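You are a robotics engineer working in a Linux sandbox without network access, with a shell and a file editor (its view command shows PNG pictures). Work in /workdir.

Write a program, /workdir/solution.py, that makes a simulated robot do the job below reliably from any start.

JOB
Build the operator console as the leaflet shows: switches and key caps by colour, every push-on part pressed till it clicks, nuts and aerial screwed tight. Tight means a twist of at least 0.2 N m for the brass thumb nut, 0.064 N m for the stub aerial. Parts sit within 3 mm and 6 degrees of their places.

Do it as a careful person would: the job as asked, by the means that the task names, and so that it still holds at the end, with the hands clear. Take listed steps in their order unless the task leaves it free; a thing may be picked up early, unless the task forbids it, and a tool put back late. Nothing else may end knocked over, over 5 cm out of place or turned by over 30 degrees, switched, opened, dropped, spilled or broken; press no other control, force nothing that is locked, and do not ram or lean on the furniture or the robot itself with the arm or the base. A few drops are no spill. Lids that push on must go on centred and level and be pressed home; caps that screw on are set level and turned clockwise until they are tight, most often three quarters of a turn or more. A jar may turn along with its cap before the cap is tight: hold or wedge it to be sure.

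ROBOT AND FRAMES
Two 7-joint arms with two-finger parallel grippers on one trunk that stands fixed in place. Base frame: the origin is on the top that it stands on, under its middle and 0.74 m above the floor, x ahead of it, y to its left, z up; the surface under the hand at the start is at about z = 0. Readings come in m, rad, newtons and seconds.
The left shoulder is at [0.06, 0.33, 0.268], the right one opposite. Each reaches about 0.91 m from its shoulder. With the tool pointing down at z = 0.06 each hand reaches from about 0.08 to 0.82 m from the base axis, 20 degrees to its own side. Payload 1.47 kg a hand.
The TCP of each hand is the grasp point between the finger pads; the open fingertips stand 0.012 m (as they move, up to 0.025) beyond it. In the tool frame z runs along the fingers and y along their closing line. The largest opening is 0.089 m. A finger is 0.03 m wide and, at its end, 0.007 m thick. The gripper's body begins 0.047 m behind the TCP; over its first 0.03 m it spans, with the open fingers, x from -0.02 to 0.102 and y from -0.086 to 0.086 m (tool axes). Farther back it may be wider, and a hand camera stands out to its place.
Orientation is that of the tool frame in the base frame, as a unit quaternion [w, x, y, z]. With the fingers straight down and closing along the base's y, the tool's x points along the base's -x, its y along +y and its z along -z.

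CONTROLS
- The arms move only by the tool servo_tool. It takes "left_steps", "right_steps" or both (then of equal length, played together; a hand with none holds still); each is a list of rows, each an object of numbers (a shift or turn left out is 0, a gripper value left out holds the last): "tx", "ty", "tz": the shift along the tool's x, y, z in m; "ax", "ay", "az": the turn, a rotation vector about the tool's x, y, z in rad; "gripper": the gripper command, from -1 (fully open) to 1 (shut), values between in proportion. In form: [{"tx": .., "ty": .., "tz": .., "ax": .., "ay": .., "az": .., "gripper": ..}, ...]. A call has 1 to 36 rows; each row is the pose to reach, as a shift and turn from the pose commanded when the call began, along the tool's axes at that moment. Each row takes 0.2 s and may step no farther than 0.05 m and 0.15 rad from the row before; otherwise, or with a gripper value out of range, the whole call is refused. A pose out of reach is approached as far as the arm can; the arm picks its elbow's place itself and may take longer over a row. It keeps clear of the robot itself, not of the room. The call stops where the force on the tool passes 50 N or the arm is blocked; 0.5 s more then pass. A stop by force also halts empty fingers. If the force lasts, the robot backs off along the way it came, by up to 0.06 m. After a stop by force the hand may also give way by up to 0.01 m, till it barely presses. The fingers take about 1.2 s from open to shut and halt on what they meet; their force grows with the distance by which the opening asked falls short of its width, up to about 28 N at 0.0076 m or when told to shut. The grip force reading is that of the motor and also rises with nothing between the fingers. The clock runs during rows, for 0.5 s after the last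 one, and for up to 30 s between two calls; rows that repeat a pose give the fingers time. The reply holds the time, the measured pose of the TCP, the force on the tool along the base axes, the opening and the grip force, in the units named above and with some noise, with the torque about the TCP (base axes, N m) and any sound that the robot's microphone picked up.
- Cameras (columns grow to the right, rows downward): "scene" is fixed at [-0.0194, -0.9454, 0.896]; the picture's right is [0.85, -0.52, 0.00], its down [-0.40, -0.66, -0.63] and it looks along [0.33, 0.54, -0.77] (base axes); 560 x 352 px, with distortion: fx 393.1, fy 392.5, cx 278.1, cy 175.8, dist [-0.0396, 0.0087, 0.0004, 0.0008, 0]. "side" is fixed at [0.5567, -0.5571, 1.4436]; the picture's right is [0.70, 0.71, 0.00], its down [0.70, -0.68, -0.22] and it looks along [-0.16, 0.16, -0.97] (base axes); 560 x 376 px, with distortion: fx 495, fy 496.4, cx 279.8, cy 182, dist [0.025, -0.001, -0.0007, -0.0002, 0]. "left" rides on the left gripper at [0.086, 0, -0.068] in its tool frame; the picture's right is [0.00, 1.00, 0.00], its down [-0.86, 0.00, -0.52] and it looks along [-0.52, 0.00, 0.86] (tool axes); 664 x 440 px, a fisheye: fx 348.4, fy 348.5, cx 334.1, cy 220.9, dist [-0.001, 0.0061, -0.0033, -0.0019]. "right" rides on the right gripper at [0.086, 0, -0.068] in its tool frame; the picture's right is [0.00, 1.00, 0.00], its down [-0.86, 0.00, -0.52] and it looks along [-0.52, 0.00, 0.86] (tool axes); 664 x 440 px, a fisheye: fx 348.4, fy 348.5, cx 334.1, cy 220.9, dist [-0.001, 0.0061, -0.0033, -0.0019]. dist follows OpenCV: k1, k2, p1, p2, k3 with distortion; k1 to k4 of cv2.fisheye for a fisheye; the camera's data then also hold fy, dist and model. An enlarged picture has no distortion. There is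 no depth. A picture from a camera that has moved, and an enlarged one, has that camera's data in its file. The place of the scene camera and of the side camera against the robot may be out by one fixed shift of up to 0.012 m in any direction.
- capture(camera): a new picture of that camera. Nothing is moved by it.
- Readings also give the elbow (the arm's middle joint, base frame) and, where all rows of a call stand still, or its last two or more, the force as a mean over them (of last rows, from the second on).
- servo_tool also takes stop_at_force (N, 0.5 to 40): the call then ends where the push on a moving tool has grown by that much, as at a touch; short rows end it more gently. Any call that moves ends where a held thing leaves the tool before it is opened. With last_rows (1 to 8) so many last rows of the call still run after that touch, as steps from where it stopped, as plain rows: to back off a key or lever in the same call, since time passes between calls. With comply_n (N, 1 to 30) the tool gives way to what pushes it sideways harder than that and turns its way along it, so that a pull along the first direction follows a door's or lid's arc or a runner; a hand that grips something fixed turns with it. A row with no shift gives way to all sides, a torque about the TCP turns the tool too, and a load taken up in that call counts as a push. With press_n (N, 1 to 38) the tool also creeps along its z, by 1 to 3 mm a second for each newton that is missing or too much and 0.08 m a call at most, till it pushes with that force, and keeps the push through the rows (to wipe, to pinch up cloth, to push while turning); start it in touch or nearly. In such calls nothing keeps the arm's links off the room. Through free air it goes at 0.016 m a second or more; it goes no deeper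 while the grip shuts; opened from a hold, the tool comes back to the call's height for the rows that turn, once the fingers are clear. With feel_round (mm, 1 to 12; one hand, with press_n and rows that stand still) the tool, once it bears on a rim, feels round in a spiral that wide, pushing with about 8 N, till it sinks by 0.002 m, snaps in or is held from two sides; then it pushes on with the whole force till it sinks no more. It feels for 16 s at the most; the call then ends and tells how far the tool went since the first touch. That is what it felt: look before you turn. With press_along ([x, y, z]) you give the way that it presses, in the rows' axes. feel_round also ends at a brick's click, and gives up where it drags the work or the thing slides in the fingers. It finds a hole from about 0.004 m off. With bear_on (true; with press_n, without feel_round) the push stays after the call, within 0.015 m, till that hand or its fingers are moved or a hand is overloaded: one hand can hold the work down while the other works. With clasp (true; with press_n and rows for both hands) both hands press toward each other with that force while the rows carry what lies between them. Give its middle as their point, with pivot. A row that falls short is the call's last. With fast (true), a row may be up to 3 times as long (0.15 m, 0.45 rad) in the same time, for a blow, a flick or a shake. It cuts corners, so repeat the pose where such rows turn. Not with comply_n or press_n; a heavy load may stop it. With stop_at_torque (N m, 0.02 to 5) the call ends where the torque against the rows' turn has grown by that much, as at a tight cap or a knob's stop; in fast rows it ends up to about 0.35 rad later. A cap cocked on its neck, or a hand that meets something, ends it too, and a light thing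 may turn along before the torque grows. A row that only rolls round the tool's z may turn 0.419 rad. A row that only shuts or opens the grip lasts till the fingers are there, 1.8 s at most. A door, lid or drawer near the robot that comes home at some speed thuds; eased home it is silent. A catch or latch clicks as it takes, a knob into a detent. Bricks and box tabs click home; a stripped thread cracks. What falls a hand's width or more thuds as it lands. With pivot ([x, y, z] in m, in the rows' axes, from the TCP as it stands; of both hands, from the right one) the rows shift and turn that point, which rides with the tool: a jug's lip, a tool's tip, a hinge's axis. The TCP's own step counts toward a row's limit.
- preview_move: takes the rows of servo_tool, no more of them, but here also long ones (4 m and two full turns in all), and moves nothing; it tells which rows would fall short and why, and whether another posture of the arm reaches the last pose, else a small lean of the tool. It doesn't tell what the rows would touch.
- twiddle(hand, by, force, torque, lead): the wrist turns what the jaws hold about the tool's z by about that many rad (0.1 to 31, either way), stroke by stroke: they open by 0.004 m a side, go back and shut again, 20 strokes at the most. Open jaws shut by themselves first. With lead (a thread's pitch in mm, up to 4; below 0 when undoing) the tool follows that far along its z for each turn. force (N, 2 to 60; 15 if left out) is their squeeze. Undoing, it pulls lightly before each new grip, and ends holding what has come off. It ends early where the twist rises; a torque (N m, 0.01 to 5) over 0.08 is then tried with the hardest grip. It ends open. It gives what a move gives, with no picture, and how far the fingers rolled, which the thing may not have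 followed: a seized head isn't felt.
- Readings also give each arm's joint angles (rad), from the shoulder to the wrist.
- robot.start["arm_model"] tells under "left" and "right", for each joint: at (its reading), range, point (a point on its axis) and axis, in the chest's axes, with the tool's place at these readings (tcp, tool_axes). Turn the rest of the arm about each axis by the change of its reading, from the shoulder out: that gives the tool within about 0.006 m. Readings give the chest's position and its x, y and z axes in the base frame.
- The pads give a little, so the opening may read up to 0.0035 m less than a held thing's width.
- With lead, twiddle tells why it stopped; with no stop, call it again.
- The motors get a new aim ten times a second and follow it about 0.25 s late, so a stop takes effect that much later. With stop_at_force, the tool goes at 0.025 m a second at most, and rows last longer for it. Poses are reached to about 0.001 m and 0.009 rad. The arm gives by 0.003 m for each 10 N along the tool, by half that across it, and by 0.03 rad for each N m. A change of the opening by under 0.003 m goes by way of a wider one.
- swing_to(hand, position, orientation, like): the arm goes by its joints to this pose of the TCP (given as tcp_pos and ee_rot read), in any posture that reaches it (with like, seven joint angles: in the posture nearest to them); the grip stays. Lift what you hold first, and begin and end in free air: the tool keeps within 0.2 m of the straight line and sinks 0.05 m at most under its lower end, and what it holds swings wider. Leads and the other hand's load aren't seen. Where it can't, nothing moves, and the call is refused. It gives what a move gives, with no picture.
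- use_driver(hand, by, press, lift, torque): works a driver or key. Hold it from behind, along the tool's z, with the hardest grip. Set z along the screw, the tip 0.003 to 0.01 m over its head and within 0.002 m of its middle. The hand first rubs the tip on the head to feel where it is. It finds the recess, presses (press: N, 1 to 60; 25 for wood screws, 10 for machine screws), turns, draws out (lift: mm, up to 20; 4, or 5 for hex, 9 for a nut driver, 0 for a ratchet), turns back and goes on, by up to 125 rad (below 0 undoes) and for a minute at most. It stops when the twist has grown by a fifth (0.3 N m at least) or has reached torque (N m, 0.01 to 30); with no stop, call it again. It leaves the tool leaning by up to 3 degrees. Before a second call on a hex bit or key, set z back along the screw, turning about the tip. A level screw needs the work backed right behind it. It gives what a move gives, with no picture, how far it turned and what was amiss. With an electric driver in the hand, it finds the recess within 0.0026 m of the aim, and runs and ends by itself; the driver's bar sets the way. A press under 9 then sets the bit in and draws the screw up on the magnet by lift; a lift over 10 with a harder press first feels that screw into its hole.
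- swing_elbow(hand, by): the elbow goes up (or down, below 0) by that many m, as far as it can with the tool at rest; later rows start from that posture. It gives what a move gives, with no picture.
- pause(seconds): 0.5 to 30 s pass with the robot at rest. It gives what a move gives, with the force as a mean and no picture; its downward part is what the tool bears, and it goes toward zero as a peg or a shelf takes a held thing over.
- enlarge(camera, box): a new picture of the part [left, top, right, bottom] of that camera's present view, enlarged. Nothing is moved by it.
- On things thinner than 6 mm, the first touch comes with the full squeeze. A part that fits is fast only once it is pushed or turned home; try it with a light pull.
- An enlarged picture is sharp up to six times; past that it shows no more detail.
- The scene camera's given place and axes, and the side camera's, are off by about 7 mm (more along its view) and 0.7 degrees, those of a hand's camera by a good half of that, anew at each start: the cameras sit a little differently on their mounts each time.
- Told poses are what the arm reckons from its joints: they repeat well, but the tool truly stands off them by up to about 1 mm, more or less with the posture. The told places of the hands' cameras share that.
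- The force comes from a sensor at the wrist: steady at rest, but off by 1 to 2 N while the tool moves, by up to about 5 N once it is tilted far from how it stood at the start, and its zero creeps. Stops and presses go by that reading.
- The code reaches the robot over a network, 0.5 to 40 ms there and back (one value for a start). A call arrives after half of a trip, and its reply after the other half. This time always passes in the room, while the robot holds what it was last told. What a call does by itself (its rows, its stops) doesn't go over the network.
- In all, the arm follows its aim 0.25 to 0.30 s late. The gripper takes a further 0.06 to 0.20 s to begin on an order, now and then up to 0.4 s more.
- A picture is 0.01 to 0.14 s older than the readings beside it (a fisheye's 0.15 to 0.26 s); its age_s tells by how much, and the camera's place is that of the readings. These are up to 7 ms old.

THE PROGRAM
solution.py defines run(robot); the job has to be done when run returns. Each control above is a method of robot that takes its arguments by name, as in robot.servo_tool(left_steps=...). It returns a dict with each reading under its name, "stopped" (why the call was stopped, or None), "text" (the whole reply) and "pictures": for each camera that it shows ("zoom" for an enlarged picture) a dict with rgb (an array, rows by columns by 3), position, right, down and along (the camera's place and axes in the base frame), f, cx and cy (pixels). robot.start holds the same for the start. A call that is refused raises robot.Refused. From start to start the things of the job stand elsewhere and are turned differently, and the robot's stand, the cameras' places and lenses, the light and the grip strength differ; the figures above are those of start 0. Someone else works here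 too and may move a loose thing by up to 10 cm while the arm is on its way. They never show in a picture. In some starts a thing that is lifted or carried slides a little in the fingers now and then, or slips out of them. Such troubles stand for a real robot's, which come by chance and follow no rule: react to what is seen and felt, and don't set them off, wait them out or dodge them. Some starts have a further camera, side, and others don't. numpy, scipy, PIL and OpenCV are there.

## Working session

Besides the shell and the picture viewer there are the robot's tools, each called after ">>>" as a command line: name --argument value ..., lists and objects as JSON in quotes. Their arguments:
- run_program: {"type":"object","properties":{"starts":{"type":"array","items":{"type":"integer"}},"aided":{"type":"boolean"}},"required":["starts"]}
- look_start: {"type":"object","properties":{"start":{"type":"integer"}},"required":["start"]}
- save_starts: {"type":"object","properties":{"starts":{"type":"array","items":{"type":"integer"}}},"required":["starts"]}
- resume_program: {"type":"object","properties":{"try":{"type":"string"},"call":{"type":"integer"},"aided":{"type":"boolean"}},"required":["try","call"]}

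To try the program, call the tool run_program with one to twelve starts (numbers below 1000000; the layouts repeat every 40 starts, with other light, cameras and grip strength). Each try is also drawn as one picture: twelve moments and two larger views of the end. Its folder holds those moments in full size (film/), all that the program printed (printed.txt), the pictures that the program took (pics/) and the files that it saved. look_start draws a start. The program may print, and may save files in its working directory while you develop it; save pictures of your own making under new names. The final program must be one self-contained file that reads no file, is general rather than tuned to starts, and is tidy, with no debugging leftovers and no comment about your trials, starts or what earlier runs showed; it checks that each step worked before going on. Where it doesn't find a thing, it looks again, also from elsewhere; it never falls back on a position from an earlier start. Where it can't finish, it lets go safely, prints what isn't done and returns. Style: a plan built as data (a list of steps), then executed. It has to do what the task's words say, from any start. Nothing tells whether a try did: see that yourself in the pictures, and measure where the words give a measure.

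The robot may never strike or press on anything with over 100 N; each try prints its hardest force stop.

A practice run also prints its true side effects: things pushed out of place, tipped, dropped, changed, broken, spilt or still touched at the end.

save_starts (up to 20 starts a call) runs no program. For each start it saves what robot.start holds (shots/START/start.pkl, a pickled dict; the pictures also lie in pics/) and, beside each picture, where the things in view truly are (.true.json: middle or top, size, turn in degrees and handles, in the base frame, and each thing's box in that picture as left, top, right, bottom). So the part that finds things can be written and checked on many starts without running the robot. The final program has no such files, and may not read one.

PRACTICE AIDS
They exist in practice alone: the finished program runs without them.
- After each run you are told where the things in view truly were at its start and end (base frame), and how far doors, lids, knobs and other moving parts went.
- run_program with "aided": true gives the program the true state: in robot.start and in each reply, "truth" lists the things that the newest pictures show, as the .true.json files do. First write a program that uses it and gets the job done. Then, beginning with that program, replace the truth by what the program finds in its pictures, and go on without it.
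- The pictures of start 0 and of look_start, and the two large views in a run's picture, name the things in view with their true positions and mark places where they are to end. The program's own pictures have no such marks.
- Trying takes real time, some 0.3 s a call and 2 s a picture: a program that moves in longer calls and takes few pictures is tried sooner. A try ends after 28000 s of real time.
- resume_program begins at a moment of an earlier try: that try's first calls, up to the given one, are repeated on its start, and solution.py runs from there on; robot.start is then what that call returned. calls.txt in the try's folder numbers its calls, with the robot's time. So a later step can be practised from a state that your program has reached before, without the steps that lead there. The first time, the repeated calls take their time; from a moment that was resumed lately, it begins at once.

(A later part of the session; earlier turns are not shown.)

```bash
cd /workdir; cat src/b_vision.py
```

```text
# ------------------------------------------------------------------------------ vision

# How far the pose of a thing that stands on the bench may be off: x, y, z and three turns.
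ON_BENCH = [0.01, 0.01, 1e-5, 1e-5, 1e-5, 0.15]


def fingertip_reach(opening):
    """How far the fingertips stand beyond the TCP; the fingers swing on 55 mm links."""
    return np.sqrt(0.055 ** 2 - ((opening - 0.018) / 2) ** 2) - 0.030


def finger_solids(opening):
    tip, half = fingertip_reach(opening) / MM, opening / MM / 2
    return [Solid('black', (tip - back, tip - front), (31, thick), (0, side * (half + thick / 2)))
            for side in (1, -1) for front, back, thick in ((0, 16, 7.5), (16, 45, 16))]


class View:
    """An enlarged picture of a hand camera, with the camera's place corrected by its mount."""

    def __init__(self, picture, tool, opening, lens):
        self.image = cv2.GaussianBlur(picture['rgb'].astype(np.float32), (0, 0), 0.8)
        self.focal, self.centre = picture['f'], np.array([picture['cx'], picture['cy']])
        self.lens, self.tool = lens, tool
        self.fingers = finger_solids(opening), tool

    @property
    def camera(self):
        return self.tool @ self.lens.mount

    @property
    def eye(self):
        return self.camera[:3, 3]

    def pixels(self, points):
        local = apply(inv(self.camera), points)
        return local[..., :2] / np.maximum(local[..., 2:], 1e-3) * self.focal + self.centre

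    def rays(self, pixels):
        return np.c_[(pixels - self.centre) / self.focal, np.ones(len(pixels))] @ self.camera[:3, :3].T

    def colours(self, pixels):
        pixels = pixels.astype(np.float32)
        return cv2.remap(self.image, pixels[..., 0], pixels[..., 1], cv2.INTER_LINEAR,
                         borderMode=cv2.BORDER_REPLICATE) / self.lens.grey

    def frames(self, pixels, border=5):
        return ((pixels > border) & (pixels < np.array(self.image.shape[1::-1]) - border)).all(1)

    def sees(self, points, screens=(), border=5):
        """Which of the points lie in the picture, hidden by neither fingers nor screens."""
        inside = self.frames(self.pixels(points), border)
        inside[inside] = cast([self.fingers, *screens], self.eye, points[inside] - self.eye)[0] > 1
        return inside


class Lens:
    """What is known of a hand camera: its place on the tool and how it sees the bench's grey."""
    TILT = np.radians(31.15)
    NOMINAL = np.array([[0, -np.cos(TILT), -np.sin(TILT), 0.0866], [1, 0, 0, 0],
                        [0, -np.sin(TILT), np.cos(TILT), -0.0684], [0, 0, 0, 1]])

    def __init__(self):
        self.mount = self.NOMINAL
        self.grey = np.full(3, 100.0)


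def features(colours):
    """Lightness and two hue channels; a change of light mostly just shifts the first."""
    red, green, blue = np.moveaxis(np.asarray(colours), -1, 0)
    total = red + green + blue + 0.4
    return np.stack([np.log(total), 3 * (red - green) / total, 3 * (green - blue) / total],
                    -1).astype(np.float32)


def grid(middle, half, pitch, height=0.0):
    """A level square of points about a middle."""
    offsets = np.arange(-round(half / pitch), round(half / pitch) + 1) * pitch
    x, y = np.meshgrid(middle[0] + offsets, middle[1] + offsets, indexing='ij')
    return np.stack([x, y, 0 * x + height], -1)


def render(thing, eye, points, rim):
    """The features that a thing shows on a grid of points, and a mask that ends a rim past it."""
    rays, pitch = points.reshape(-1, 3) - eye, norm(points[0, 1] - points[0, 0])
    depth, colours = cast([thing.body], eye, rays)
    heights = np.maximum(eye[2] + rays[:, 2] * depth, 0).reshape(points.shape[:2])
    sunk = np.maximum(cv2.GaussianBlur(heights, (0, 0), 0.005 / pitch) - heights, 0)
    shadow = 1 - 0.45 * np.tanh(sunk / 0.004)
    picture = cv2.GaussianBlur(colours.reshape(points.shape) * shadow[..., None], (0, 0), 0.7)
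    away = cv2.distanceTransform((heights == 0).astype(np.uint8), cv2.DIST_L2, 3) * pitch
    return features(picture), (away <= rim).astype(np.float32)


def likeness(seen, pattern, mask):
    """How well the pattern agrees with what is seen, for each shift: 1 is perfect."""
    def gather(image, kernel):
        return cv2.matchTemplate(image, kernel, cv2.TM_CCORR)

    count, weight = mask.sum(), mask[..., None]
    pattern = (pattern - (pattern * weight).sum((0, 1)) / count) * weight
    spread = gather((seen ** 2).sum(-1), mask)
    spread -= sum(gather(channel, mask) ** 2 for channel in cv2.split(seen)) / count
    return 2 * gather(seen, pattern) / (spread + (pattern ** 2).sum())


def resemblance(view, spot, name):
    """The pose near a spot in which a small part best explains the picture."""
    kind, pitch, height = KINDS[name], 0.00125, 0.015
    slack = round(kind.widths[0] / 2 / pitch) + 4
    points = grid(spot, kind.widths[0] / 2 + 0.02, pitch, height)
    wider = grid(spot, (len(points) // 2 + slack) * pitch, pitch, height)
    seen, best = features(view.colours(view.pixels(wider))), Thing(name, pose(*spot[:2]), 0)
    for yaw in np.arange(0, 2 * np.pi / kind.turns - 0.01, np.pi / 10) if kind.turns else [0]:
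        scores = likeness(seen, *render(Thing(name, pose(*spot[:2], 0, yaw)), view.eye, points, 0.007))
        if scores.max() > best.score:
            shift = (np.array(np.unravel_index(scores.argmax(), scores.shape)) - slack) * pitch
            best = Thing(name, pose(*(spot[:2] + shift), 0, yaw), float(scores.max()))
        if scores.max() < 0.25:
            break
    return best


def recognise(view, spot, screens, names=SMALL_PARTS):
    """The small part whose colours and edges agree best with the picture near a spot."""
    found = sorted((resemblance(view, spot, name) for name in names), key=lambda t: -t.score)
    for rank, thing in enumerate(found):
        agreed = 0
        if rank < 3 and thing.score > max(0.27, found[0].score - 0.2):
            thing.place, agreed = align([view], [thing.body], ON_BENCH, 0.003, 0.0015, screens)
        thing.score *= agreed
    return max(found, key=lambda thing: thing.score)


def striking_spots(view, middle, half):
    """Places just over the bench that are more coloured, lighter or far darker than their surroundings."""
    points = grid(middle, half, 0.002, 0.015)
    colours = view.colours(view.pixels(points))
    around = cv2.medianBlur(np.clip(colours * 100, 0, 255).astype(np.uint8), 45) / 100
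    change = features(colours) - features(around)
    vivid = norm(change[..., 1:], axis=-1) + 1.5 * np.maximum(change[..., 0], 0)
    dark = 2 * np.maximum(-change[..., 0] - 0.55, 0)
    contrast = cv2.GaussianBlur(np.minimum(vivid + dark, 1), (0, 0), 3)
    return points[(contrast > 0.12) & (contrast == cv2.dilate(contrast, np.ones((13, 13))))]


def mosaic(views, middle, half, pitch):
    """The bench from straight above, each place taken from the view that was nearest over it."""
    points = grid(middle, half, pitch, 0.005)
    colours, nearest = np.ones(points.shape, np.float32), np.full(points.shape[:2], np.inf)
    for view in views:
        away = norm(points - view.eye, axis=-1)
        use = view.sees(points.reshape(-1, 3)).reshape(away.shape) & (away < nearest)
        colours[use], nearest[use] = view.colours(view.pixels(points))[use], away[use]
    return points, cv2.GaussianBlur(features(colours), (0, 0), 1.0)


def guesses(name, points, seen, yaws, allowed, stress):
    """The likeliest distinct poses of a large thing in a mosaic, with the channels stressed."""
    pitch = norm(points[0, 1] - points[0, 0])
    half = norm(KINDS[name].solids[0].walls[0][0]) + 0.025
    cells = grid((0, 0), half, pitch / 2)
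    pattern, mask = render(Thing(name, np.eye(4)), np.array([0, 0, 9.0]), cells, 0.02)
    radius, found = len(mask) // 4, []
    pattern = cv2.GaussianBlur(pattern, (0, 0), 2.5) * np.float32(stress)
    seen = np.pad(seen, [(radius, radius)] * 2 + [(0, 0)], mode='edge') * np.float32(stress)
    for yaw in yaws:
        turn = cv2.getRotationMatrix2D((len(mask) // 2,) * 2, np.degrees(yaw), 0.5)
        turn[:, 2] += radius - len(mask) // 2
        turned = (cv2.warpAffine(image, turn, (2 * radius + 1,) * 2) for image in (pattern, mask))
        scores = likeness(seen, *turned) * allowed
        spot = points.reshape(-1, 3)[scores.argmax()]
        found.append(Thing(name, pose(*spot[:2], 0, yaw), float(scores.max())))
    distinct = []
    for thing in sorted(found, key=lambda thing: -thing.score):
        steps = [step_of(inv(other.place) @ thing.place) for other in distinct]
        if all(norm(step[:2]) > 0.04 or abs(step[5]) > 0.4 for step in steps):
            distinct.append(thing)
    return distinct[:4]


def leaflet_pose(views, guess):
    """The pose near the guess in which the leaflet's face has paper inside its outline and none outside."""
    up = np.array([0, 0.503, 0.864])
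    rim = [([x, -0.097, 0], up) for x in np.linspace(-0.2, 0.2, 12)]
    rim += [([side * 0.211, -0.097, 0] + up * height, np.array([-side, 0, 0]))
            for side in (1, -1) for height in np.linspace(0.015, 0.15, 6)]
    probes = np.array([[point + side * depth * inward for point, inward in rim for depth in (0.003, 0.009, 0.027)]
                       for side in (1, -1)])
    papers = [cv2.morphologyEx(np.clip((view.image / view.lens.grey).mean(-1), 1.1, 1.6), cv2.MORPH_CLOSE,
                               np.ones((21, 21))) for view in views]
    for pitch in (0.016, 0.004, 0.0015):
        places = np.array([guess @ pose(x * pitch, y * pitch, 0, turn * 3 * pitch)
                           for x in range(-9, 10) for y in range(-6, 7) for turn in range(-4, 5)])
        points = np.einsum('pij,skj->spki', places[:, :3, :3], probes) + places[:, None, :3, 3]
        scores = np.zeros(len(places))
        for view, paper in zip(views, papers):
            pixels = view.pixels(points).reshape(-1, 2)
            shown = view.frames(pixels).reshape(points.shape[:3]).all(0)
            columns, rows = np.clip(pixels, 0, np.array(paper.shape[::-1]) - 1).astype(int).T
            scores += (np.subtract(*paper[rows, columns].reshape(points.shape[:3])) * shown).mean(1)
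        guess = places[scores.argmax()]
    return guess


def expected_edges(view, bodies, others, gap):
    """Visible edge points of the bodies, with their pixels, normals and steps in colour."""
    points, directions = [], []
    for solids, place in bodies:
        for solid in solids:
            local, ways = solid.outline(apply(inv(place), view.eye), gap)
            points.append(apply(place, local))
            directions.append(ways @ place[:3, :3].T)
    points, directions = np.vstack(points), np.vstack(directions)
    pixels, depth = view.pixels(points), apply(inv(view.camera), points)[:, 2]
    along = (view.pixels(points + 1e-4 * directions) - pixels) * (depth / view.focal / 1e-4)[:, None]
    keep = view.frames(pixels) & (norm(along, axis=1) > 0.25)
    points, pixels, depth, along = points[keep], pixels[keep], depth[keep], along[keep]
    normals = along[:, ::-1] * [-1, 1] / norm(along, axis=1)[:, None]
    aside = normals * (0.00025 * view.focal / depth)[:, None]
    sides = np.vstack([pixels - aside, pixels + aside])
    met, colours = cast([*bodies, *others, view.fingers], view.eye, view.rays(sides))
    colours[np.isinf(met)] = 0.75
    steps = np.subtract(*np.split(stress_hue(colours), 2)[::-1])
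    keep = (np.abs(np.minimum(*np.split(met, 2)) - depth) < 0.004) & (norm(steps, axis=1) > 0.17)
    return points[keep], pixels[keep], normals[keep], steps[keep]


def stress_hue(colours):
    return colours - 0.6 * colours.mean(-1, keepdims=True)


def find_edges(view, pixels, normals, steps, reach):
    """How far along its normal each edge truly lies (in pixels), and whether it was seen."""
    offsets = np.arange(-np.ceil(reach) - 2, np.ceil(reach) + 3)
    lines = pixels[:, None] + offsets[:, None] * normals[:, None]
    along = normals[:, None, ::-1] * [1.5, -1.5]
    profile = stress_hue(sum(view.colours(lines + side * along) for side in (-1, 0, 1)) / 3)
    slope = np.einsum('nkc,nc->nk', profile[:, 2:] - profile[:, :-2], steps)
    slope /= 2 * (steps ** 2).sum(1)[:, None]
    before, middle, after = slope[:, :-2], slope[:, 1:-1], slope[:, 2:]
    peaks = middle * (middle >= before) * (middle > after) * (middle > 0.04)
    best = (peaks * np.exp(-0.5 * (offsets[2:-2] / reach) ** 2)).argmax(1)
    at = np.arange(len(best)), best
    between = (before - after)[at] / np.minimum(2 * (before + after - 2 * middle)[at], -1e-9)
    return offsets[2:-2][best] + np.clip(between, -0.5, 0.5), peaks[at] > 0


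def align(views, bodies, spread, reach, gap, others=(), mount_spread=None):
    """Fits the bodies, as one rigid whole, to the edges in the views.

    The spreads tell how far the first body's pose (and the camera's mount, which is then
    corrected too) may be off. Returns its pose and the share of edges that agree.
    """
    anchor, agreed = bodies[0][1], 0.0
    bodies = [(solids, inv(anchor) @ place) for solids, place in bodies]
    prior = np.r_[spread, np.full(6, 1e-7) if mount_spread is None else mount_spread] ** -2.0
    total = np.zeros(12)
    for span in np.geomspace(reach, 0.0006, 5):
        placed, rows = [(solids, anchor @ place) for solids, place in bodies], []
        for view in views:
            points, pixels, normals, steps = expected_edges(view, placed, others, gap)
            if len(points) == 0:
                continue
            seen = apply(inv(view.camera), points)
            scale = view.focal / seen[:, 2]
            window = max(1.5, span * np.median(scale))
            offsets, found = find_edges(view, pixels, normals, steps, window)
            pull = np.c_[normals, -(normals * seen[:, :2]).sum(1) / seen[:, 2]] * scale[:, None]
            drag = pull @ view.camera[:3, :3].T @ anchor[:3, :3]
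            rows.append(np.c_[drag, np.cross(apply(inv(anchor), points), drag), -pull,
                              -np.cross(seen, pull), offsets, found, 0 * offsets + window,
                              min(1, 100 / len(points)) / (1 + (0.0002 * scale) ** 2)])
        if not rows:
            return anchor, 0.0
        rates, (offsets, found, window, trust) = np.vstack(rows)[:, :12], np.vstack(rows)[:, 12:].T
        change = np.zeros(12)
        for narrowing in np.arange(1.5, 6):
            error = (offsets - rates @ change) / np.maximum(0.6, window / narrowing)
            weights = trust * found / (1 + error ** 2) ** 2
            change = np.linalg.solve(rates.T @ (rates * weights[:, None]) + np.diag(prior),
                                     rates.T @ (weights * offsets) - prior * total)
        total += change
        anchor = anchor @ nudge(change[:6])
        if mount_spread is not None:
            views[0].lens.mount = views[0].lens.mount @ nudge(change[6:])
        agreed = np.mean(found * (np.abs(offsets - rates @ change) < np.maximum(1.5, 0.8 * window)))
    return anchor, agreed
```

```bash
cd /workdir; cat src/c_hand.py src/d_bench.py
```

```text
# ------------------------------------------------------------------------------ the hands
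# A stance is (x, y, z, heading, pitch) of the TCP. At pitch 0 the fingers point straight down;
# they close across the heading, and the camera looks along it.

WIDEST = 0.0887
ARM_GIVE = 0.0003       # metres for each newton along the tool
LOOK_ANGLE = 0.36       # between the fingers and the middle of the camera's free view


class Mishap(Exception):
    """Something did not go as it should; the step is tried again."""


class Loss(Mishap):
    """A part is no longer where it was."""

    def __init__(self, name, spot):
        super().__init__(f'the {name} is no longer where it was')
        self.name, self.spot = name, spot


class Impasse(Exception):
    """The job cannot be carried on."""


def tools_at(stances):
    stances = np.atleast_2d(stances)
    tools = np.tile(np.eye(4), (len(stances), 1, 1))
    tools[:, :3, :3] = Rotation.from_euler('ZY', stances[:, 3:] + [0, np.pi]).as_matrix()
    tools[:, :3, 3] = stances[:, :3]
    return tools


def tool_at(stance):
    return tools_at(stance)[0]


def stance_of(tool):
    heading = np.arctan2(-tool[0, 1], tool[1, 1])
    lean = tool[:2, 2] @ [np.cos(heading), np.sin(heading)]
    return np.r_[tool[:3, 3], heading, np.arctan2(-lean, -tool[2, 2])]


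def raised(stance, by):
    return stance + [0, 0, by, 0, 0]


def vantage(point, distance, heading, pitch):
    """The stance from which the camera has the point in the middle of its free view."""
    tool = tool_at([0, 0, 0, heading, pitch])
    sight = tool[:3, :3] @ [-np.sin(LOOK_ANGLE), 0, np.cos(LOOK_ANGLE)]
    return np.r_[point - distance * sight - apply(tool, Lens.NOMINAL[:3, 3]), heading, pitch]


def hand_spheres(opening):
    """Spheres (x, y, z, radius, in the tool frame) that cover the gripper and its camera."""
    tip, half = fingertip_reach(opening) / MM, opening / MM / 2
    finger = [(x, half + 3.6, tip - back, 3.7) for x in (-12, -6, 0, 6, 12) for back in (3.6, 11)]
    finger += [(x, half + 6.5, tip - back, 6.5) for x in (-9, 0, 9) for back in (22, 33)]
    finger += [(0, half + 14, tip - 52, 15), (0, half + 27, tip - 76, 16)]
    finger += [(0, 26, z, 28) for z in (-72, -105, -135)]
    body = [(0, 0, -72, 28), (0, 0, -150, 42), (0, 0, -185, 52), (0, 0, -245, 45),
            (-36, 0, -100, 29), (92, 0, -83, 21), (60, 0, -105, 12)]
    return np.vstack([finger, np.multiply(finger, [1, -1, 1, 1]), body]) * MM


def load_spheres(name, held):
    """Spheres (in the tool frame) that cover a held part."""
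    solids = KINDS[name].solids
    half = np.max([solid.walls[0].max(0) for solid in solids], 0)
    radius = 0.006 if KINDS[name].large else half[0] if solids[0].round else norm(half)
    points = [(0, 0, radius)]
    if KINDS[name].large:
        points = [(x, y, 0.003) for x in np.linspace(-half[0], half[0], 15)
                  for y in np.linspace(-half[1], half[1], 9)]
    return np.c_[apply(held, points), np.full(len(points), radius)]


class Hand:
    """One arm with its gripper and camera."""

    def __init__(self, robot, name):
        self.robot, self.name, self.reading = robot, name, robot.start
        self.side = 1 if name == 'left' else -1
        self.shoulder = np.array([0.06, 0.33 * self.side])
        self.lens = Lens()
        self.fisheye = robot.capture(camera=name)['pictures'][name]
        self.aim = self.tool
        self.load = None        # the held part, with its pose in the tool frame
        self.span = 0.0         # the opening with which it was taken
        self.clicked = False
        outward = 1.2 * self.side
        self.rest = np.r_[self.shoulder + 0.3 * np.array([np.cos(outward), np.sin(outward)]),
                          0.36, outward + np.pi, 0]

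    def read(self, key):
        return np.array(self.reading[f'{self.name}_{key}'])

    @property
    def tool(self):
        tool = pose(*self.read('tcp_pos'))
        tool[:3, :3] = Rotation.from_quat(np.roll(self.read('ee_rot'), -1)).as_matrix()
        return tool

    @property
    def stance(self):
        return stance_of(self.aim)

    @property
    def opening(self):
        return float(self.read('gripper_width'))

    @property
    def resting(self):
        return norm(self.aim[:3, 3] - self.rest[:3]) < 0.02

    @property
    def miss(self):
        """How far the tool is from where it was sent."""
        return step_of(inv(self.aim) @ self.tool)

    def bearing(self, places):
        offset = np.asarray(places)[..., :2] - self.shoulder
        return np.arctan2(offset[..., 1], offset[..., 0])

    def twist(self, stances):
        """About how far the last joint is from the middle of its range."""
        return wrap(stances[..., 3] - self.bearing(stances) - np.pi)

    def reach_to_spare(self, stances):
        """How far the worst of the stances is from stretching or folding the arm fully."""
        stances = np.atleast_2d(stances)
        wrists = tools_at(stances)[:, :3] @ [0, 0, -0.25, 1]
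        span = np.hypot(norm(wrists[:, :2] - self.shoulder, axis=1) - 0.076, wrists[:, 2] - 0.268)
        if np.abs(self.twist(stances)).max() > 2.75:
            return -1.0
        return min(span.min() - 0.104, 0.64 - span.max())

    def between(self, stances, shift=0.04, turn=0.13):
        """Stances along straight lines through the given ones, never past the wrist's stop."""
        path = [stances[0]]
        for goal in stances[1:]:
            start = path[-1]
            swept = wrap(self.bearing(goal) - self.bearing(start)) + self.twist(goal) - self.twist(start)
            change = np.r_[goal[:3] - start[:3], swept, goal[4] - start[4]]
            count = int(max(norm(change[:3]) / shift, norm(change[3:]) / turn)) + 1
            path += [start + change * (i + 1) / count for i in range(count)]
        return np.array(path[1:])

    def rows(self, path):
        names = 'tx', 'ty', 'tz', 'ax', 'ay', 'az'
        return [dict(zip(names, step_of(inv(self.aim) @ tool).tolist())) for tool in tools_at(path)]

    def can_follow(self, stances):
        path = self.between([self.stance, *stances], 0.15, 0.5)
        preview = self.robot.preview_move(**{f'{self.name}_steps': self.rows(path[:36])})
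        return 'fall short' not in preview['text']

    def servo(self, rows, **options):
        self.reading = self.robot.servo_tool(**{f'{self.name}_steps': rows}, **options)
        self.clicked |= bool(re.search(r'^heard.*(snap|click)', self.reading['text'], re.MULTILINE))
        if self.load and self.opening < 0.7 * self.span:
            lost, self.load, self.aim = self.load, None, self.tool
            raise Loss(lost.name, (self.tool @ lost.place)[:3, 3])

    def follow(self, stances, shift=0.04, **options):
        """Moves through the stances; returns False if something stopped the hand."""
        path = self.between([self.stance, *stances], shift)
        for part in np.array_split(path, len(path) // 20 + 1):
            self.servo(self.rows([*part, part[-1]]), **options)
            self.aim = tool_at(part[-1])
            if not self.reading['stopped'] and norm(self.miss[:3]) > 0.0012:
                self.servo([{}])
            if self.reading['stopped'] or norm(self.miss[:3]) > 0.005:
                self.aim = self.tool
                return False
            # Rows count from the commanded pose, which the arm misses by a little each time.
            self.aim = self.aim @ nudge(0.3 * self.miss)
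        return True

    def move(self, *stances, **options):
        if not self.follow(stances, **options):
            raise Mishap(f'the {self.name} hand was stopped on its way')

    def settle(self, stance):
        """Moves to the stance, and makes up for what the arm misses it by."""
        for _ in range(4):
            self.move(stance, shift=0.01)
            self.aim = self.tool
            if norm(self.aim[:2, 3] - stance[:2]) < 0.0003:
                break

    def swing(self, stance):
        """Goes by the joints, into the arm's usual posture."""
        posture = [-self.side * self.bearing(stance), 0, 0, 1.9, 0, 1.3, self.side * self.twist(stance)]
        turn = Rotation.from_matrix(tool_at(stance)[:3, :3])
        self.reading = self.robot.swing_to(hand=self.name, position=stance[:3].tolist(),
                                           orientation=np.roll(turn.as_quat(), 1).tolist(),
                                           like=[float(angle) for angle in posture])
        self.aim = self.tool

    def set_jaws(self, opening):
        self.servo([dict(gripper=float(np.clip(1 - 2 * opening / WIDEST, -1, 1)))])

    def let_go(self, play):
        self.load = None
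        self.set_jaws(self.opening + play)

    def press(self, force, **options):
        """Pushes straight down with the force, till there is a click or the hand sinks no more."""
        for _ in range(4):
            height = self.tool[2, 3]
            down = (self.aim[:3, :3].T @ [0, 0, -1]).tolist()
            self.servo([{}] * 6, press_n=force, press_along=down, **options)
            self.aim = pose(0, 0, -ARM_GIVE * max(self.read('ft_force')[2], 0)) @ self.tool
            if options or self.clicked or height - self.tool[2, 3] < 0.0008:
                break

    def ease_off(self):
        self.follow([stance_of(self.tool)])

    def turn(self, angle, lead, torque):
        """Screws by strokes; returns how far the fingers rolled and whether the torque was reached."""
        self.reading = self.robot.twiddle(hand=self.name, by=angle, force=15, torque=torque, lead=lead)
        self.aim = self.tool
        rolled = re.search(r'fingers rolled: (-?[\d.]+)', self.reading['text'])
        return abs(float(rolled[1])) if rolled else 0.0, 'torque' in (self.reading['stopped'] or '')

    def look(self, point, radius):
        """An enlarged picture of what lies within the radius of the point."""
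        self.reading = self.robot.pause(seconds=0.5)
        x, y, z = apply(inv(self.tool @ self.lens.mount), point)
        focal, aside = self.fisheye['f'], np.hypot(x, y) + 1e-9
        middle = focal * np.arctan2(aside, z) * np.array([x, y]) / aside
        middle += self.fisheye['cx'], self.fisheye['cy']
        half, size = min(focal * np.arctan2(radius, norm([x, y, z])), 185), self.fisheye['rgb'].shape[1::-1]
        middle = np.clip(middle, half, np.array(size) - half)
        box = np.r_[middle - half, middle + half].astype(int).tolist()
        picture = self.robot.enlarge(camera=self.name, box=box)['pictures']['zoom']
        # The camera's axes are told more finely than the tool's.
        axes = np.c_[picture['right'], picture['down'], picture['along']] @ Lens.NOMINAL[:3, :3].T
        tool = self.tool
        tool[:3, :3] = Rotation.from_matrix(axes).as_matrix()
        return View(picture, tool, self.opening, self.lens)


# ------------------------------------------------------------------------------ the bench

ROBOT_FEET = [Solid('white', (0, 330), 112, (60, y)) for y in (-330, 330)] + [
    Solid('white', (0, 20), 132, (60, y)) for y in (-330, 330)] + [Solid('black', (0, 600), 110)]
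WALL = [Solid('white', (0, 900), (3000, 200), (0, 555))]       # in the shell's frame
SURE_ENOUGH = 0.3       # the least score with which a sighting counts as a part


class Bench:
    """What is known to stand where."""

    def __init__(self):
        self.shell = None
        self.fitted = [Thing('shell', np.eye(4))]       # the console, in the shell's frame
        self.things = []        # loose parts, and whatever else must not be touched
        self.clues = []         # places near which something went missing

    def named(self, name):
        """The loose things of that name, the likeliest first; amid clutter they are less likely."""
        def likelihood(thing):
            amid = any(other.name == 'clutter' for other in self.near(thing.middle, 0.13))
            return thing.score - 0.2 * (amid and thing.score < 0.65)

        return sorted((thing for thing in self.things if thing.name == name), key=likelihood, reverse=True)

    def near(self, point, radius):
        """The small things within the radius of the point."""
        return [thing for thing in self.things
                if not thing.kind.large and norm(thing.middle[:2] - point[:2]) < radius]

    def forget(self, things):
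        self.things = [thing for thing in self.things if thing not in things]

    def console(self, without=None):
        return [(part.kind.solids, self.shell.place @ part.place)
                for part in self.fitted if part is not without]

    def screens(self):
        """The large things, which can hide small ones."""
        scene = [(ROBOT_FEET, np.eye(4))] + [thing.body for thing in self.things if thing.kind.large]
        return scene + [body for body, part in zip(self.console(), self.fitted) if part.kind.large]

    def scene(self, without=None):
        scene = [(ROBOT_FEET, np.eye(4))] + [thing.body for thing in self.things if thing is not without]
        return scene + ([(WALL, self.shell.place), *self.console()] if self.shell else [])

    def clearances(self, stances, spheres, without=None):
        """For each stance, the least gap between the spheres and everything on the bench."""
        tools = tools_at(stances)
        centres = np.einsum('sij,kj->ski', tools[:, :3, :3], spheres[:, :3]) + tools[:, None, :3, 3]
        centres, radii = centres.reshape(-1, 3), np.tile(spheres[:, 3], len(tools))
        gaps = np.full(len(radii), 0.03)
        for solids, place in self.scene(without):
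            local = apply(inv(place), centres)
            for solid in solids:
                near = np.nonzero(local[:, 2] - radii < solid.high[2] + 0.03)[0]
                if len(near):
                    gaps[near] = np.minimum(gaps[near], solid.distance(local[near]) - radii[near])
        return gaps.reshape(len(tools), -1).min(1)

    def find_large(self, name, views, near=None):
        """Searches a mosaic of the views for a large thing; None if it is not there."""
        points, seen = mosaic(views, (0.38, -0.17), 0.8, 0.004)
        points, seen = points[100:-100], seen[100:-100]
        yaws, allowed = np.arange(0, 2 * np.pi, 0.1) if KINDS[name].turns else [0], 1
        if name == 'leaflet':
            yaws = yaw_of(self.shell.place) + np.arange(-0.3, 0.3, 0.02)
            allowed = norm(points - apply(self.shell.place, [0, 0.31, 0]), axis=-1) < 0.16
        elif near is not None:
            allowed = norm(points - near, axis=-1) < 0.16
        elif self.shell:
            allowed = norm(points - self.shell.middle, axis=-1) < 0.72
        # Glare can make the board lighter than the bench, so it is sought by its hue.
        found = guesses(name, points, seen, yaws, allowed, (name != 'board', 1, 1))
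        for thing in found:
            nearest = sorted(views, key=lambda view: norm(view.eye - thing.middle))
            thing.place, agreed = align(nearest[:3 if name == 'leaflet' else 1], [thing.body],
                                        ON_BENCH, 0.012, 0.005)
            thing.score *= {'ball': 0.4, 'leaflet': 0.3 + agreed}.get(name, agreed)
        best = max(found, key=lambda thing: thing.score)
        return best if best.score > 0.2 else None

    def note_large(self, views, names=('leaflet', 'ball', 'board', 'plate')):
        for name in names:
            if thing := self.find_large(name, views):
                self.forget(self.named(name))
                self.things.append(thing)

    def scan(self, view, middle, half):
        """Notes the small things that the view shows on the bench."""
        spots = striking_spots(view, middle, half)
        spots = spots[view.sees(spots, self.screens(), 15)]
        for solids, place in self.screens():
            spots = spots[self.apart(solids, place, spots)]
        sightings = []
        for spot in spots[norm(spots - self.shell.middle, axis=1) < 0.72]:
            thing = recognise(view, spot, self.screens())
            if thing.score < SURE_ENOUGH:
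                colour = view.colours(view.pixels(spot[None, None]))[0, 0]
                if norm(features(colour)[1:]) < 0.45 and colour.mean() < 1.45:
                    continue
                thing = Thing('clutter', pose(*spot[:2]), 0)
            sightings.append(thing)
        for thing in sightings:
            rivals = [other for other in self.near(thing.middle, 0.03) if 'clutter' in (thing.name, other.name)
                      or norm(other.middle - thing.middle) < 0.018]
            if all(other.score < thing.score for other in rivals):
                self.forget(rivals)
                self.things.append(thing)

    def review(self, view, middle, half):
        """Lets a close view overrule what was known of the small things that it shows."""
        known = self.near(middle, half)
        spots = np.array([thing.middle + [0, 0, 0.01] for thing in known]).reshape(-1, 3)
        for thing, shown in zip(known, view.sees(spots, self.screens(), 60)):
            if shown:
                self.forget([thing])
                if thing.name != 'clutter' and (again := self.confirm(view, thing)):
                    self.things.append(again)
        self.scan(view, middle, half)

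    def confirm(self, view, thing):
        """The small part as the view shows it near its known place; None if it is not there."""
        seen = recognise(view, thing.middle, self.screens(), [thing.name])
        if seen.score < 0.5:
            seen = recognise(view, thing.middle, self.screens())
        return seen if seen.name == thing.name and seen.score > SURE_ENOUGH / 2 else None

    @staticmethod
    def apart(solids, place, spots):
        """Which of the spots are not over or right beside the solids' footprint."""
        local = apply(inv(place), spots) * [1, 1, 0]
        return np.all([solid.distance(local + [0, 0, solid.low[2]]) > 0.008 for solid in solids], 0)
```

```bash
cd /workdir; sed -n 1,300p src/e_job.py
```

```text
# ------------------------------------------------------------------------------ the plan

@dataclass
class Step:
    part: str
    onto: str               # the part of the console that guides it to its seat
    seat: tuple             # of the part's foot, in the shell's frame
    entry: float            # height of the foot at which the part first meets the console
    fixing: str             # 'click', 'lay' or 'screw'
    yaw: float = 0.0
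    torque: float = 0.0     # N m at which a screwed part is tight
    turns: float = 0.0      # about how often it goes round till then
    lead: float = 0.0

    @property
    def place(self):
        return pose(*np.multiply(self.seat, MM), self.yaw)

    @property
    def travel(self):
        return (self.entry - self.seat[2]) * MM


PLAN = [
    *(Step('motor', 'shell', (x, 47, 8.6), 13.9, 'click') for x in (-68, 68)),
    Step('battery', 'shell', (0, 47, 8.6), 12.8, 'lay', yaw=QUARTER),
    Step('board', 'shell', (0, -26, 10.3), 21, 'lay'),
    Step('encoder', 'board', (68, -2, 13.3), 16.9, 'click'),
    Step('joystick', 'board', (-72, -22, 13.3), 16.9, 'click'),
    *(Step(f'{colour} switch', 'board', (x, -44, 13.3), 16.9, 'click') for colour, x in KEYS.items()),
    Step('plate', 'shell', (0, 0, 30.8), 49, 'lay'),
    *(Step('nut', 'shell', (x, 30, 33.8), 42.7, 'screw', torque=0.2, turns=6, lead=1.25)
      for x in (-112, 112)),
    *(Step(f'{colour} cap', f'{colour} switch', (x, -44, 37.7), 44.1, 'click') for colour, x in KEYS.items()),
    Step('knob', 'encoder', (68, -2, 37.3), 46.2, 'click'),
    Step('grip', 'joystick', (-72, -22, 39), 49, 'click'),
    Step('aerial', 'shell', (60, 94, 22), 28.3, 'screw', torque=0.064, turns=3, lead=1.1),
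]

SURVEY = [(0.23, -0.15), (0.52, -0.15), (0.52, -0.45), (0.50, -0.75), (0.23, -0.75), (0.25, -0.45),
          (0.23, 0.15), (0.52, 0.15), (0.52, 0.45), (0.25, 0.45)]
ROOMY = 0.012           # a gap that is ample
NARROW = 0.002          # the least gap that the fingers go into
CARRY_HEIGHT = 0.065    # of a carried part's foot
HOVER_HEIGHT = 0.08     # of the empty fingertips
JAW_PLAY = 0.012        # how much wider than a part the jaws open to take it
ATTEMPTS = 8            # for each step


@dataclass
class Grasp:
    hand: Hand
    stance: np.ndarray
    held: np.ndarray        # the part's pose in the tool frame
    width: float
    cost: float             # of taking the part so
    seating: float = 0.0    # the cost of bringing it to its seat


# ------------------------------------------------------------------------------ the work

class Builder:
    def __init__(self, robot):
        self.robot, self.bench = robot, Bench()
        self.hands = [Hand(robot, 'right'), Hand(robot, 'left')]
        self.random = np.random.default_rng(0)

    # ---- getting about

    def gaps(self, hand, stances, opening=None, load=None, without=None):
        spheres = hand_spheres(hand.opening if opening is None else opening)
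        if load:
            spheres = np.vstack([spheres, load_spheres(load.name, load.place)])
        return self.bench.clearances(stances, spheres, without)

    def routes(self, hand, goal):
        """Clear ways to the goal, the shortest first: straight, or through one or two other stances."""
        start = hand.stance
        ends = self.gaps(hand, [start, goal], load=hand.load).min()
        least = min(ROOMY, ends - 0.2 * abs(ends))

        def detour(share):
            via = start + share * (goal - start)
            via[:3] += self.random.normal(0, [0.1, 0.1, 0.04]) * self.random.uniform(0.3, 1.5)
            via[2] = max(via[2], min(start[2], goal[2]))
            via[3] = self.random.choice([start[3], goal[3], hand.bearing(via) + self.random.uniform(0.6, 5.7)])
            return via

        def length(stances):
            return norm(np.diff(hand.between([start, start, *stances]), axis=0) * [1, 1, 1, 0.1, 0.1], axis=1).sum()

        def candidates():
            yield [goal]
            for shares in ([0.5], [0.15, 0.85]):
                yield from sorted(([*map(detour, shares), goal] for _ in range(250)), key=length)

        for stances in candidates():
            path = hand.between([start, *stances], 0.015, 0.08)
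            if hand.reach_to_spare(path) > min(0, hand.reach_to_spare(start)) - 0.002:
                if all(self.gaps(hand, path[first::4], load=hand.load).min() > least
                       for first in range(min(4, len(path)))):
                    yield stances

    def rise(self, hand):
        """Lifts the hand, or the part in it, above the things on the bench."""
        lowest = hand.aim[2, 3] - fingertip_reach(hand.opening) - HOVER_HEIGHT
        if hand.load:
            lowest = (hand.aim @ hand.load.place)[2, 3] - CARRY_HEIGHT
        if lowest < -0.003:
            hand.move(raised(hand.stance, -lowest), shift=0.02)

    def go(self, hand, goal, then=()):
        """Travels to the goal if it, and the stances that are to follow, can be reached."""
        other = self.hands[hand is self.hands[0]]
        if not other.resting and goal is not hand.rest:
            self.park(other)
        self.rise(hand)
        for stances in islice(self.routes(hand, goal), 3):
            if hand.can_follow([*stances, *then]):
                hand.move(*stances)
                return True
        return False

    def park(self, hand):
        if not self.go(hand, hand.rest):
            hand.follow([raised(hand.stance, 0.33 - hand.stance[2])])
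            hand.swing(hand.rest)

    # ---- looking

    def observe(self, point, distance):
        """A view of the point and what lies around it, from as straight above as can be."""
        point, options = np.r_[point[:2], 0.0], []
        for hand in self.hands:
            for turn in np.arange(-2.4, 2.5, 0.6):
                for pitch in (0.75, 0.55, 0.36, 0.18, 0):
                    stance = vantage(point, distance, hand.bearing(point) + np.pi + turn, pitch)
                    cost = abs(pitch - LOOK_ANGLE) + 0.1 * abs(turn) + norm(point[:2] - hand.shoulder)
                    if hand.reach_to_spare(stance) > 0.02:
                        options.append((cost, hand, stance))
        options = [option for option in sorted(options, key=lambda option: option[0])
                   if self.gaps(option[1], option[2], WIDEST)[0] > 2 * ROOMY]
        for _, hand, stance in options[:6]:
            if self.go(hand, stance):
                if hand.opening < WIDEST - 0.005:
                    hand.set_jaws(WIDEST)
                return hand.look(point, 0.52 * distance)
        return None

    def survey(self):
        """Finds the shell and all that lies around it, and calibrates the cameras on the way."""
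        bench = self.bench
        for hand in self.hands:
            hand.move(raised(hand.stance, max(0.35 - hand.stance[2], 0)))
            hand.swing(hand.rest)
        views = [view for spot in SURVEY if (view := self.observe(spot, 0.42))]
        for hand in self.hands:
            near = [view.image[::8, ::8] for view in views if view.lens is hand.lens][:2]
            hand.lens.grey = np.percentile(near, 45, axis=(0, 1, 2))
        bench.shell = bench.find_large('shell', views)
        if bench.shell is None:
            raise Impasse('the shell was not found')
        bench.note_large(views)
        for hand in self.hands[::-1]:
            self.calibrate(hand, views)
        bench.note_large(views)
        for leaflet in bench.named('leaflet'):
            beside = [self.observe(apply(leaflet.place, [x, 0, 0]), 0.36) for x in (0.3, -0.3)]
            views += [view for view in beside if view]
        for view in views:
            bench.scan(view, view.eye, 0.36)

    def calibrate(self, hand, views):
        """Finds how the camera truly sits on the hand, by viewing one large thing from all round."""
        subject = self.bench.shell
        if norm(subject.middle[:2] - hand.shoulder) > 0.62:
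            subject = min([subject, *self.bench.named('plate'), *self.bench.named('board')],
                          key=lambda thing: abs(norm(thing.middle[:2] - hand.shoulder) - 0.4))
        views = [view for view in views if view.lens is hand.lens and view.sees(subject.middle[None], border=30)[0]]
        for turn, pitch, distance in ((-2.3, 0, 0.2), (-1.1, 0.4, 0.33), (0, 0, 0.18), (1.1, 0.4, 0.2), (2.3, 0, 0.28)):
            stance = vantage(subject.middle, distance, hand.bearing(subject.middle) + np.pi + turn, pitch)
            if hand.reach_to_spare(stance) > 0 and self.gaps(hand, stance)[0] > 2 * ROOMY and self.go(hand, stance):
                views.append(hand.look(subject.middle, 0.15))
        if len(views) > 1:
            for reach in (0.02, 0.004):
                subject.place, _ = align(views, [subject.body], ON_BENCH, reach, 0.004,
                                         mount_spread=[0.005] * 3 + [0.008] * 3)

    def look_round(self, spot, distance, name):
        view = self.observe(spot, distance)
        if view and KINDS[name].large:
            self.bench.note_large([view], [name])
        elif view:
            self.bench.scan(view, view.eye, 0.36)

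    def find(self, name):
        """The likeliest loose part of that name; it is sought anew if none is known."""
        bench = self.bench
        spots = sorted(SURVEY, key=lambda spot: norm(spot - bench.shell.middle[:2]))
        spots += [np.add(spot, (0.08, 0.15)) for spot in spots]
        while not bench.named(name):
            if not spots:
                raise Impasse(f'the {name} was not found')
            self.look_round(np.add(spots.pop(0), self.random.normal(0, 0.015, 2)), 0.38, name)
        return bench.named(name)[0]

    def measure(self, hand, thing):
        """Looks closely at the thing and its neighbours, and returns it as it stands now."""
        bench = self.bench
        view = hand.look(thing.middle, 0.16 if thing.kind.large else 0.075)
        if thing.kind.large:
            bench.forget([thing])
            place, agreed = align([view], [thing.body], ON_BENCH, 0.008, 0.003, bench.screens())
            if agreed > 0.55:
                bench.things.append(Thing(thing.name, place, agreed))
        else:
            bench.review(view, thing.middle, 0.085)
        for other in bench.named(thing.name):
            if norm(other.middle - thing.middle) < 0.02:
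                return other
        raise Loss(thing.name, thing.middle)

    def locate(self, view, step, screens=()):
        """Corrects the console's pose, and the view's camera, by what is seen round the step's seat."""
        bench = self.bench
        deck = [part for part in bench.fitted if part.kind.large][-1]
        guide = next(part for part in bench.fitted if part.name == step.onto)
        view.lens = copy(view.lens)
        place, agreed = align([view], [(deck.kind.solids, bench.shell.place @ deck.place)],
                              [0.004, 0.004, 1e-5, 1e-5, 1e-5, 0.02], 0.004, 0.002,
                              [*bench.console(deck), *screens], [0.001] * 3 + [0.004] * 3)
        trace('deck', agreed, step_of(inv(bench.shell.place @ step.place) @ place @ inv(deck.place) @ step.place))
        if agreed < 0.35:
            raise Loss('shell', bench.shell.middle)
        bench.shell.place = place @ inv(deck.place)
        place, agreed = align([view], [(guide.kind.solids, bench.shell.place @ guide.place)],
                              [0.001, 0.001, 1e-5, 1e-5, 1e-5, 0.002], 0.002, 0.002 if guide.kind.large else 0.0007,
                              [*bench.console(guide), *screens])
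        trace('guide', agreed, step_of(inv(bench.shell.place @ step.place) @ place @ inv(guide.place) @ step.place), view=view, bodies=bench.console())
        bench.shell.place = place @ inv(guide.place)

    def find_console(self):
        """Seeks the console anew around its last place."""
        bench = self.bench
        deck = [part for part in bench.fitted if part.kind.large][-1]
        view = self.observe(bench.shell.middle, 0.42)
        found = view and bench.find_large(deck.name, [view], bench.shell.middle)
        if found:
            bench.shell.place = found.place @ inv(deck.place)

    def see_load(self, hand, view, screens):
        """The held part's pose in the tool frame as the view shows it, and how well it agrees."""
        load, kind = hand.load, hand.load.kind
        place, agreed = align([view], [(kind.solids, view.tool @ load.place)],
                              [0.002, 0.002, 1e-5, 1e-5, 1e-5, 0.02], 0.003, 0.003 if kind.large else 0.001, screens)
        free, a2 = align([view], [(kind.solids, view.tool @ load.place)],
                              [0.004, 0.004, 0.004, 0.1, 0.1, 0.05], 0.005, 0.003 if kind.large else 0.001, screens)
        trace('held', agreed, step_of(inv(view.tool @ load.place) @ place)[[0, 1, 5]] * 1000, 'free', a2, step_of(inv(view.tool @ load.place) @ free), view=view, bodies=[(kind.solids, place)])
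        return inv(view.tool) @ place, agreed

    # ---- choosing how to hold a part

    def grasps(self, hand, thing, pitches):
        """The ways in which the hand can take the thing from where it stands."""
        kind = thing.kind
        count = 2 * len(kind.widths) if kind.turns else 16
        for index in range(count):
            heading = yaw_of(thing.place) * bool(kind.turns) + index * 2 * np.pi / count
            width = kind.widths[index % len(kind.widths)]
            for pitch in pitches:
                # A leaning finger takes the part nearer to its lower corner.
                aside = 0 if kind.large else -0.016 * pitch
                corner = (0.0048 if kind.large else 0.0025) + (0.0155 - abs(aside)) * abs(np.sin(pitch))
                tips = apply(thing.place, kind.hold) * [1, 1, 0] + [0, 0, max(kind.tips, corner)]
                turned = tool_at([0, 0, 0, heading, pitch])
                stance = np.r_[tips - apply(turned, [aside, 0, fingertip_reach(width)]), heading, pitch]
                path = np.array([raised(stance, by) for by in (0, 0.012, 0.03, 0.07)])
                spare = hand.reach_to_spare(path)
                if spare < 0:
                    continue
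                gap = self.bench.clearances(path, hand_spheres(width + JAW_PLAY), thing).min()
                if gap > NARROW:
                    place = thing.place if kind.turns in (1, 2) else pose(*thing.middle, heading)
                    cost = 3 * max(0, 1 - gap / ROOMY) + max(0, 1 - spare / 0.04) + 2 * abs(pitch)
                    cost += 0.15 * abs(hand.twist(stance)) + self.random.uniform(0, 0.2)
                    yield Grasp(hand, stance, inv(tool_at(stance)) @ place, width, cost)

    def seatings(self, hand, step, held, width):
        """The stances, best first, in which the hand can bring a part so held to its seat."""
        options, count = [], KINDS[step.part].turns or 12
        for turn in np.arange(count) * 2 * np.pi / count:
            stance = stance_of(self.bench.shell.place @ step.place @ pose(0, 0, 0, turn) @ inv(held))
            path = np.array([raised(stance, by) for by in (0, 0.012, 0.03, 0.06)])
            spare = hand.reach_to_spare(path)
            if spare > 0:
                gap = self.bench.clearances(path, hand_spheres(width + 0.006)).min()
                ease = abs(hand.twist(stance)) * (1 if step.fixing == 'screw' else 0.15)
                if gap > 0:
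                    options.append((3 * max(0, 1 - gap / 0.006) + max(0, 1 - spare / 0.06) + ease, stance))
        return sorted(options, key=lambda option: option[0])
```

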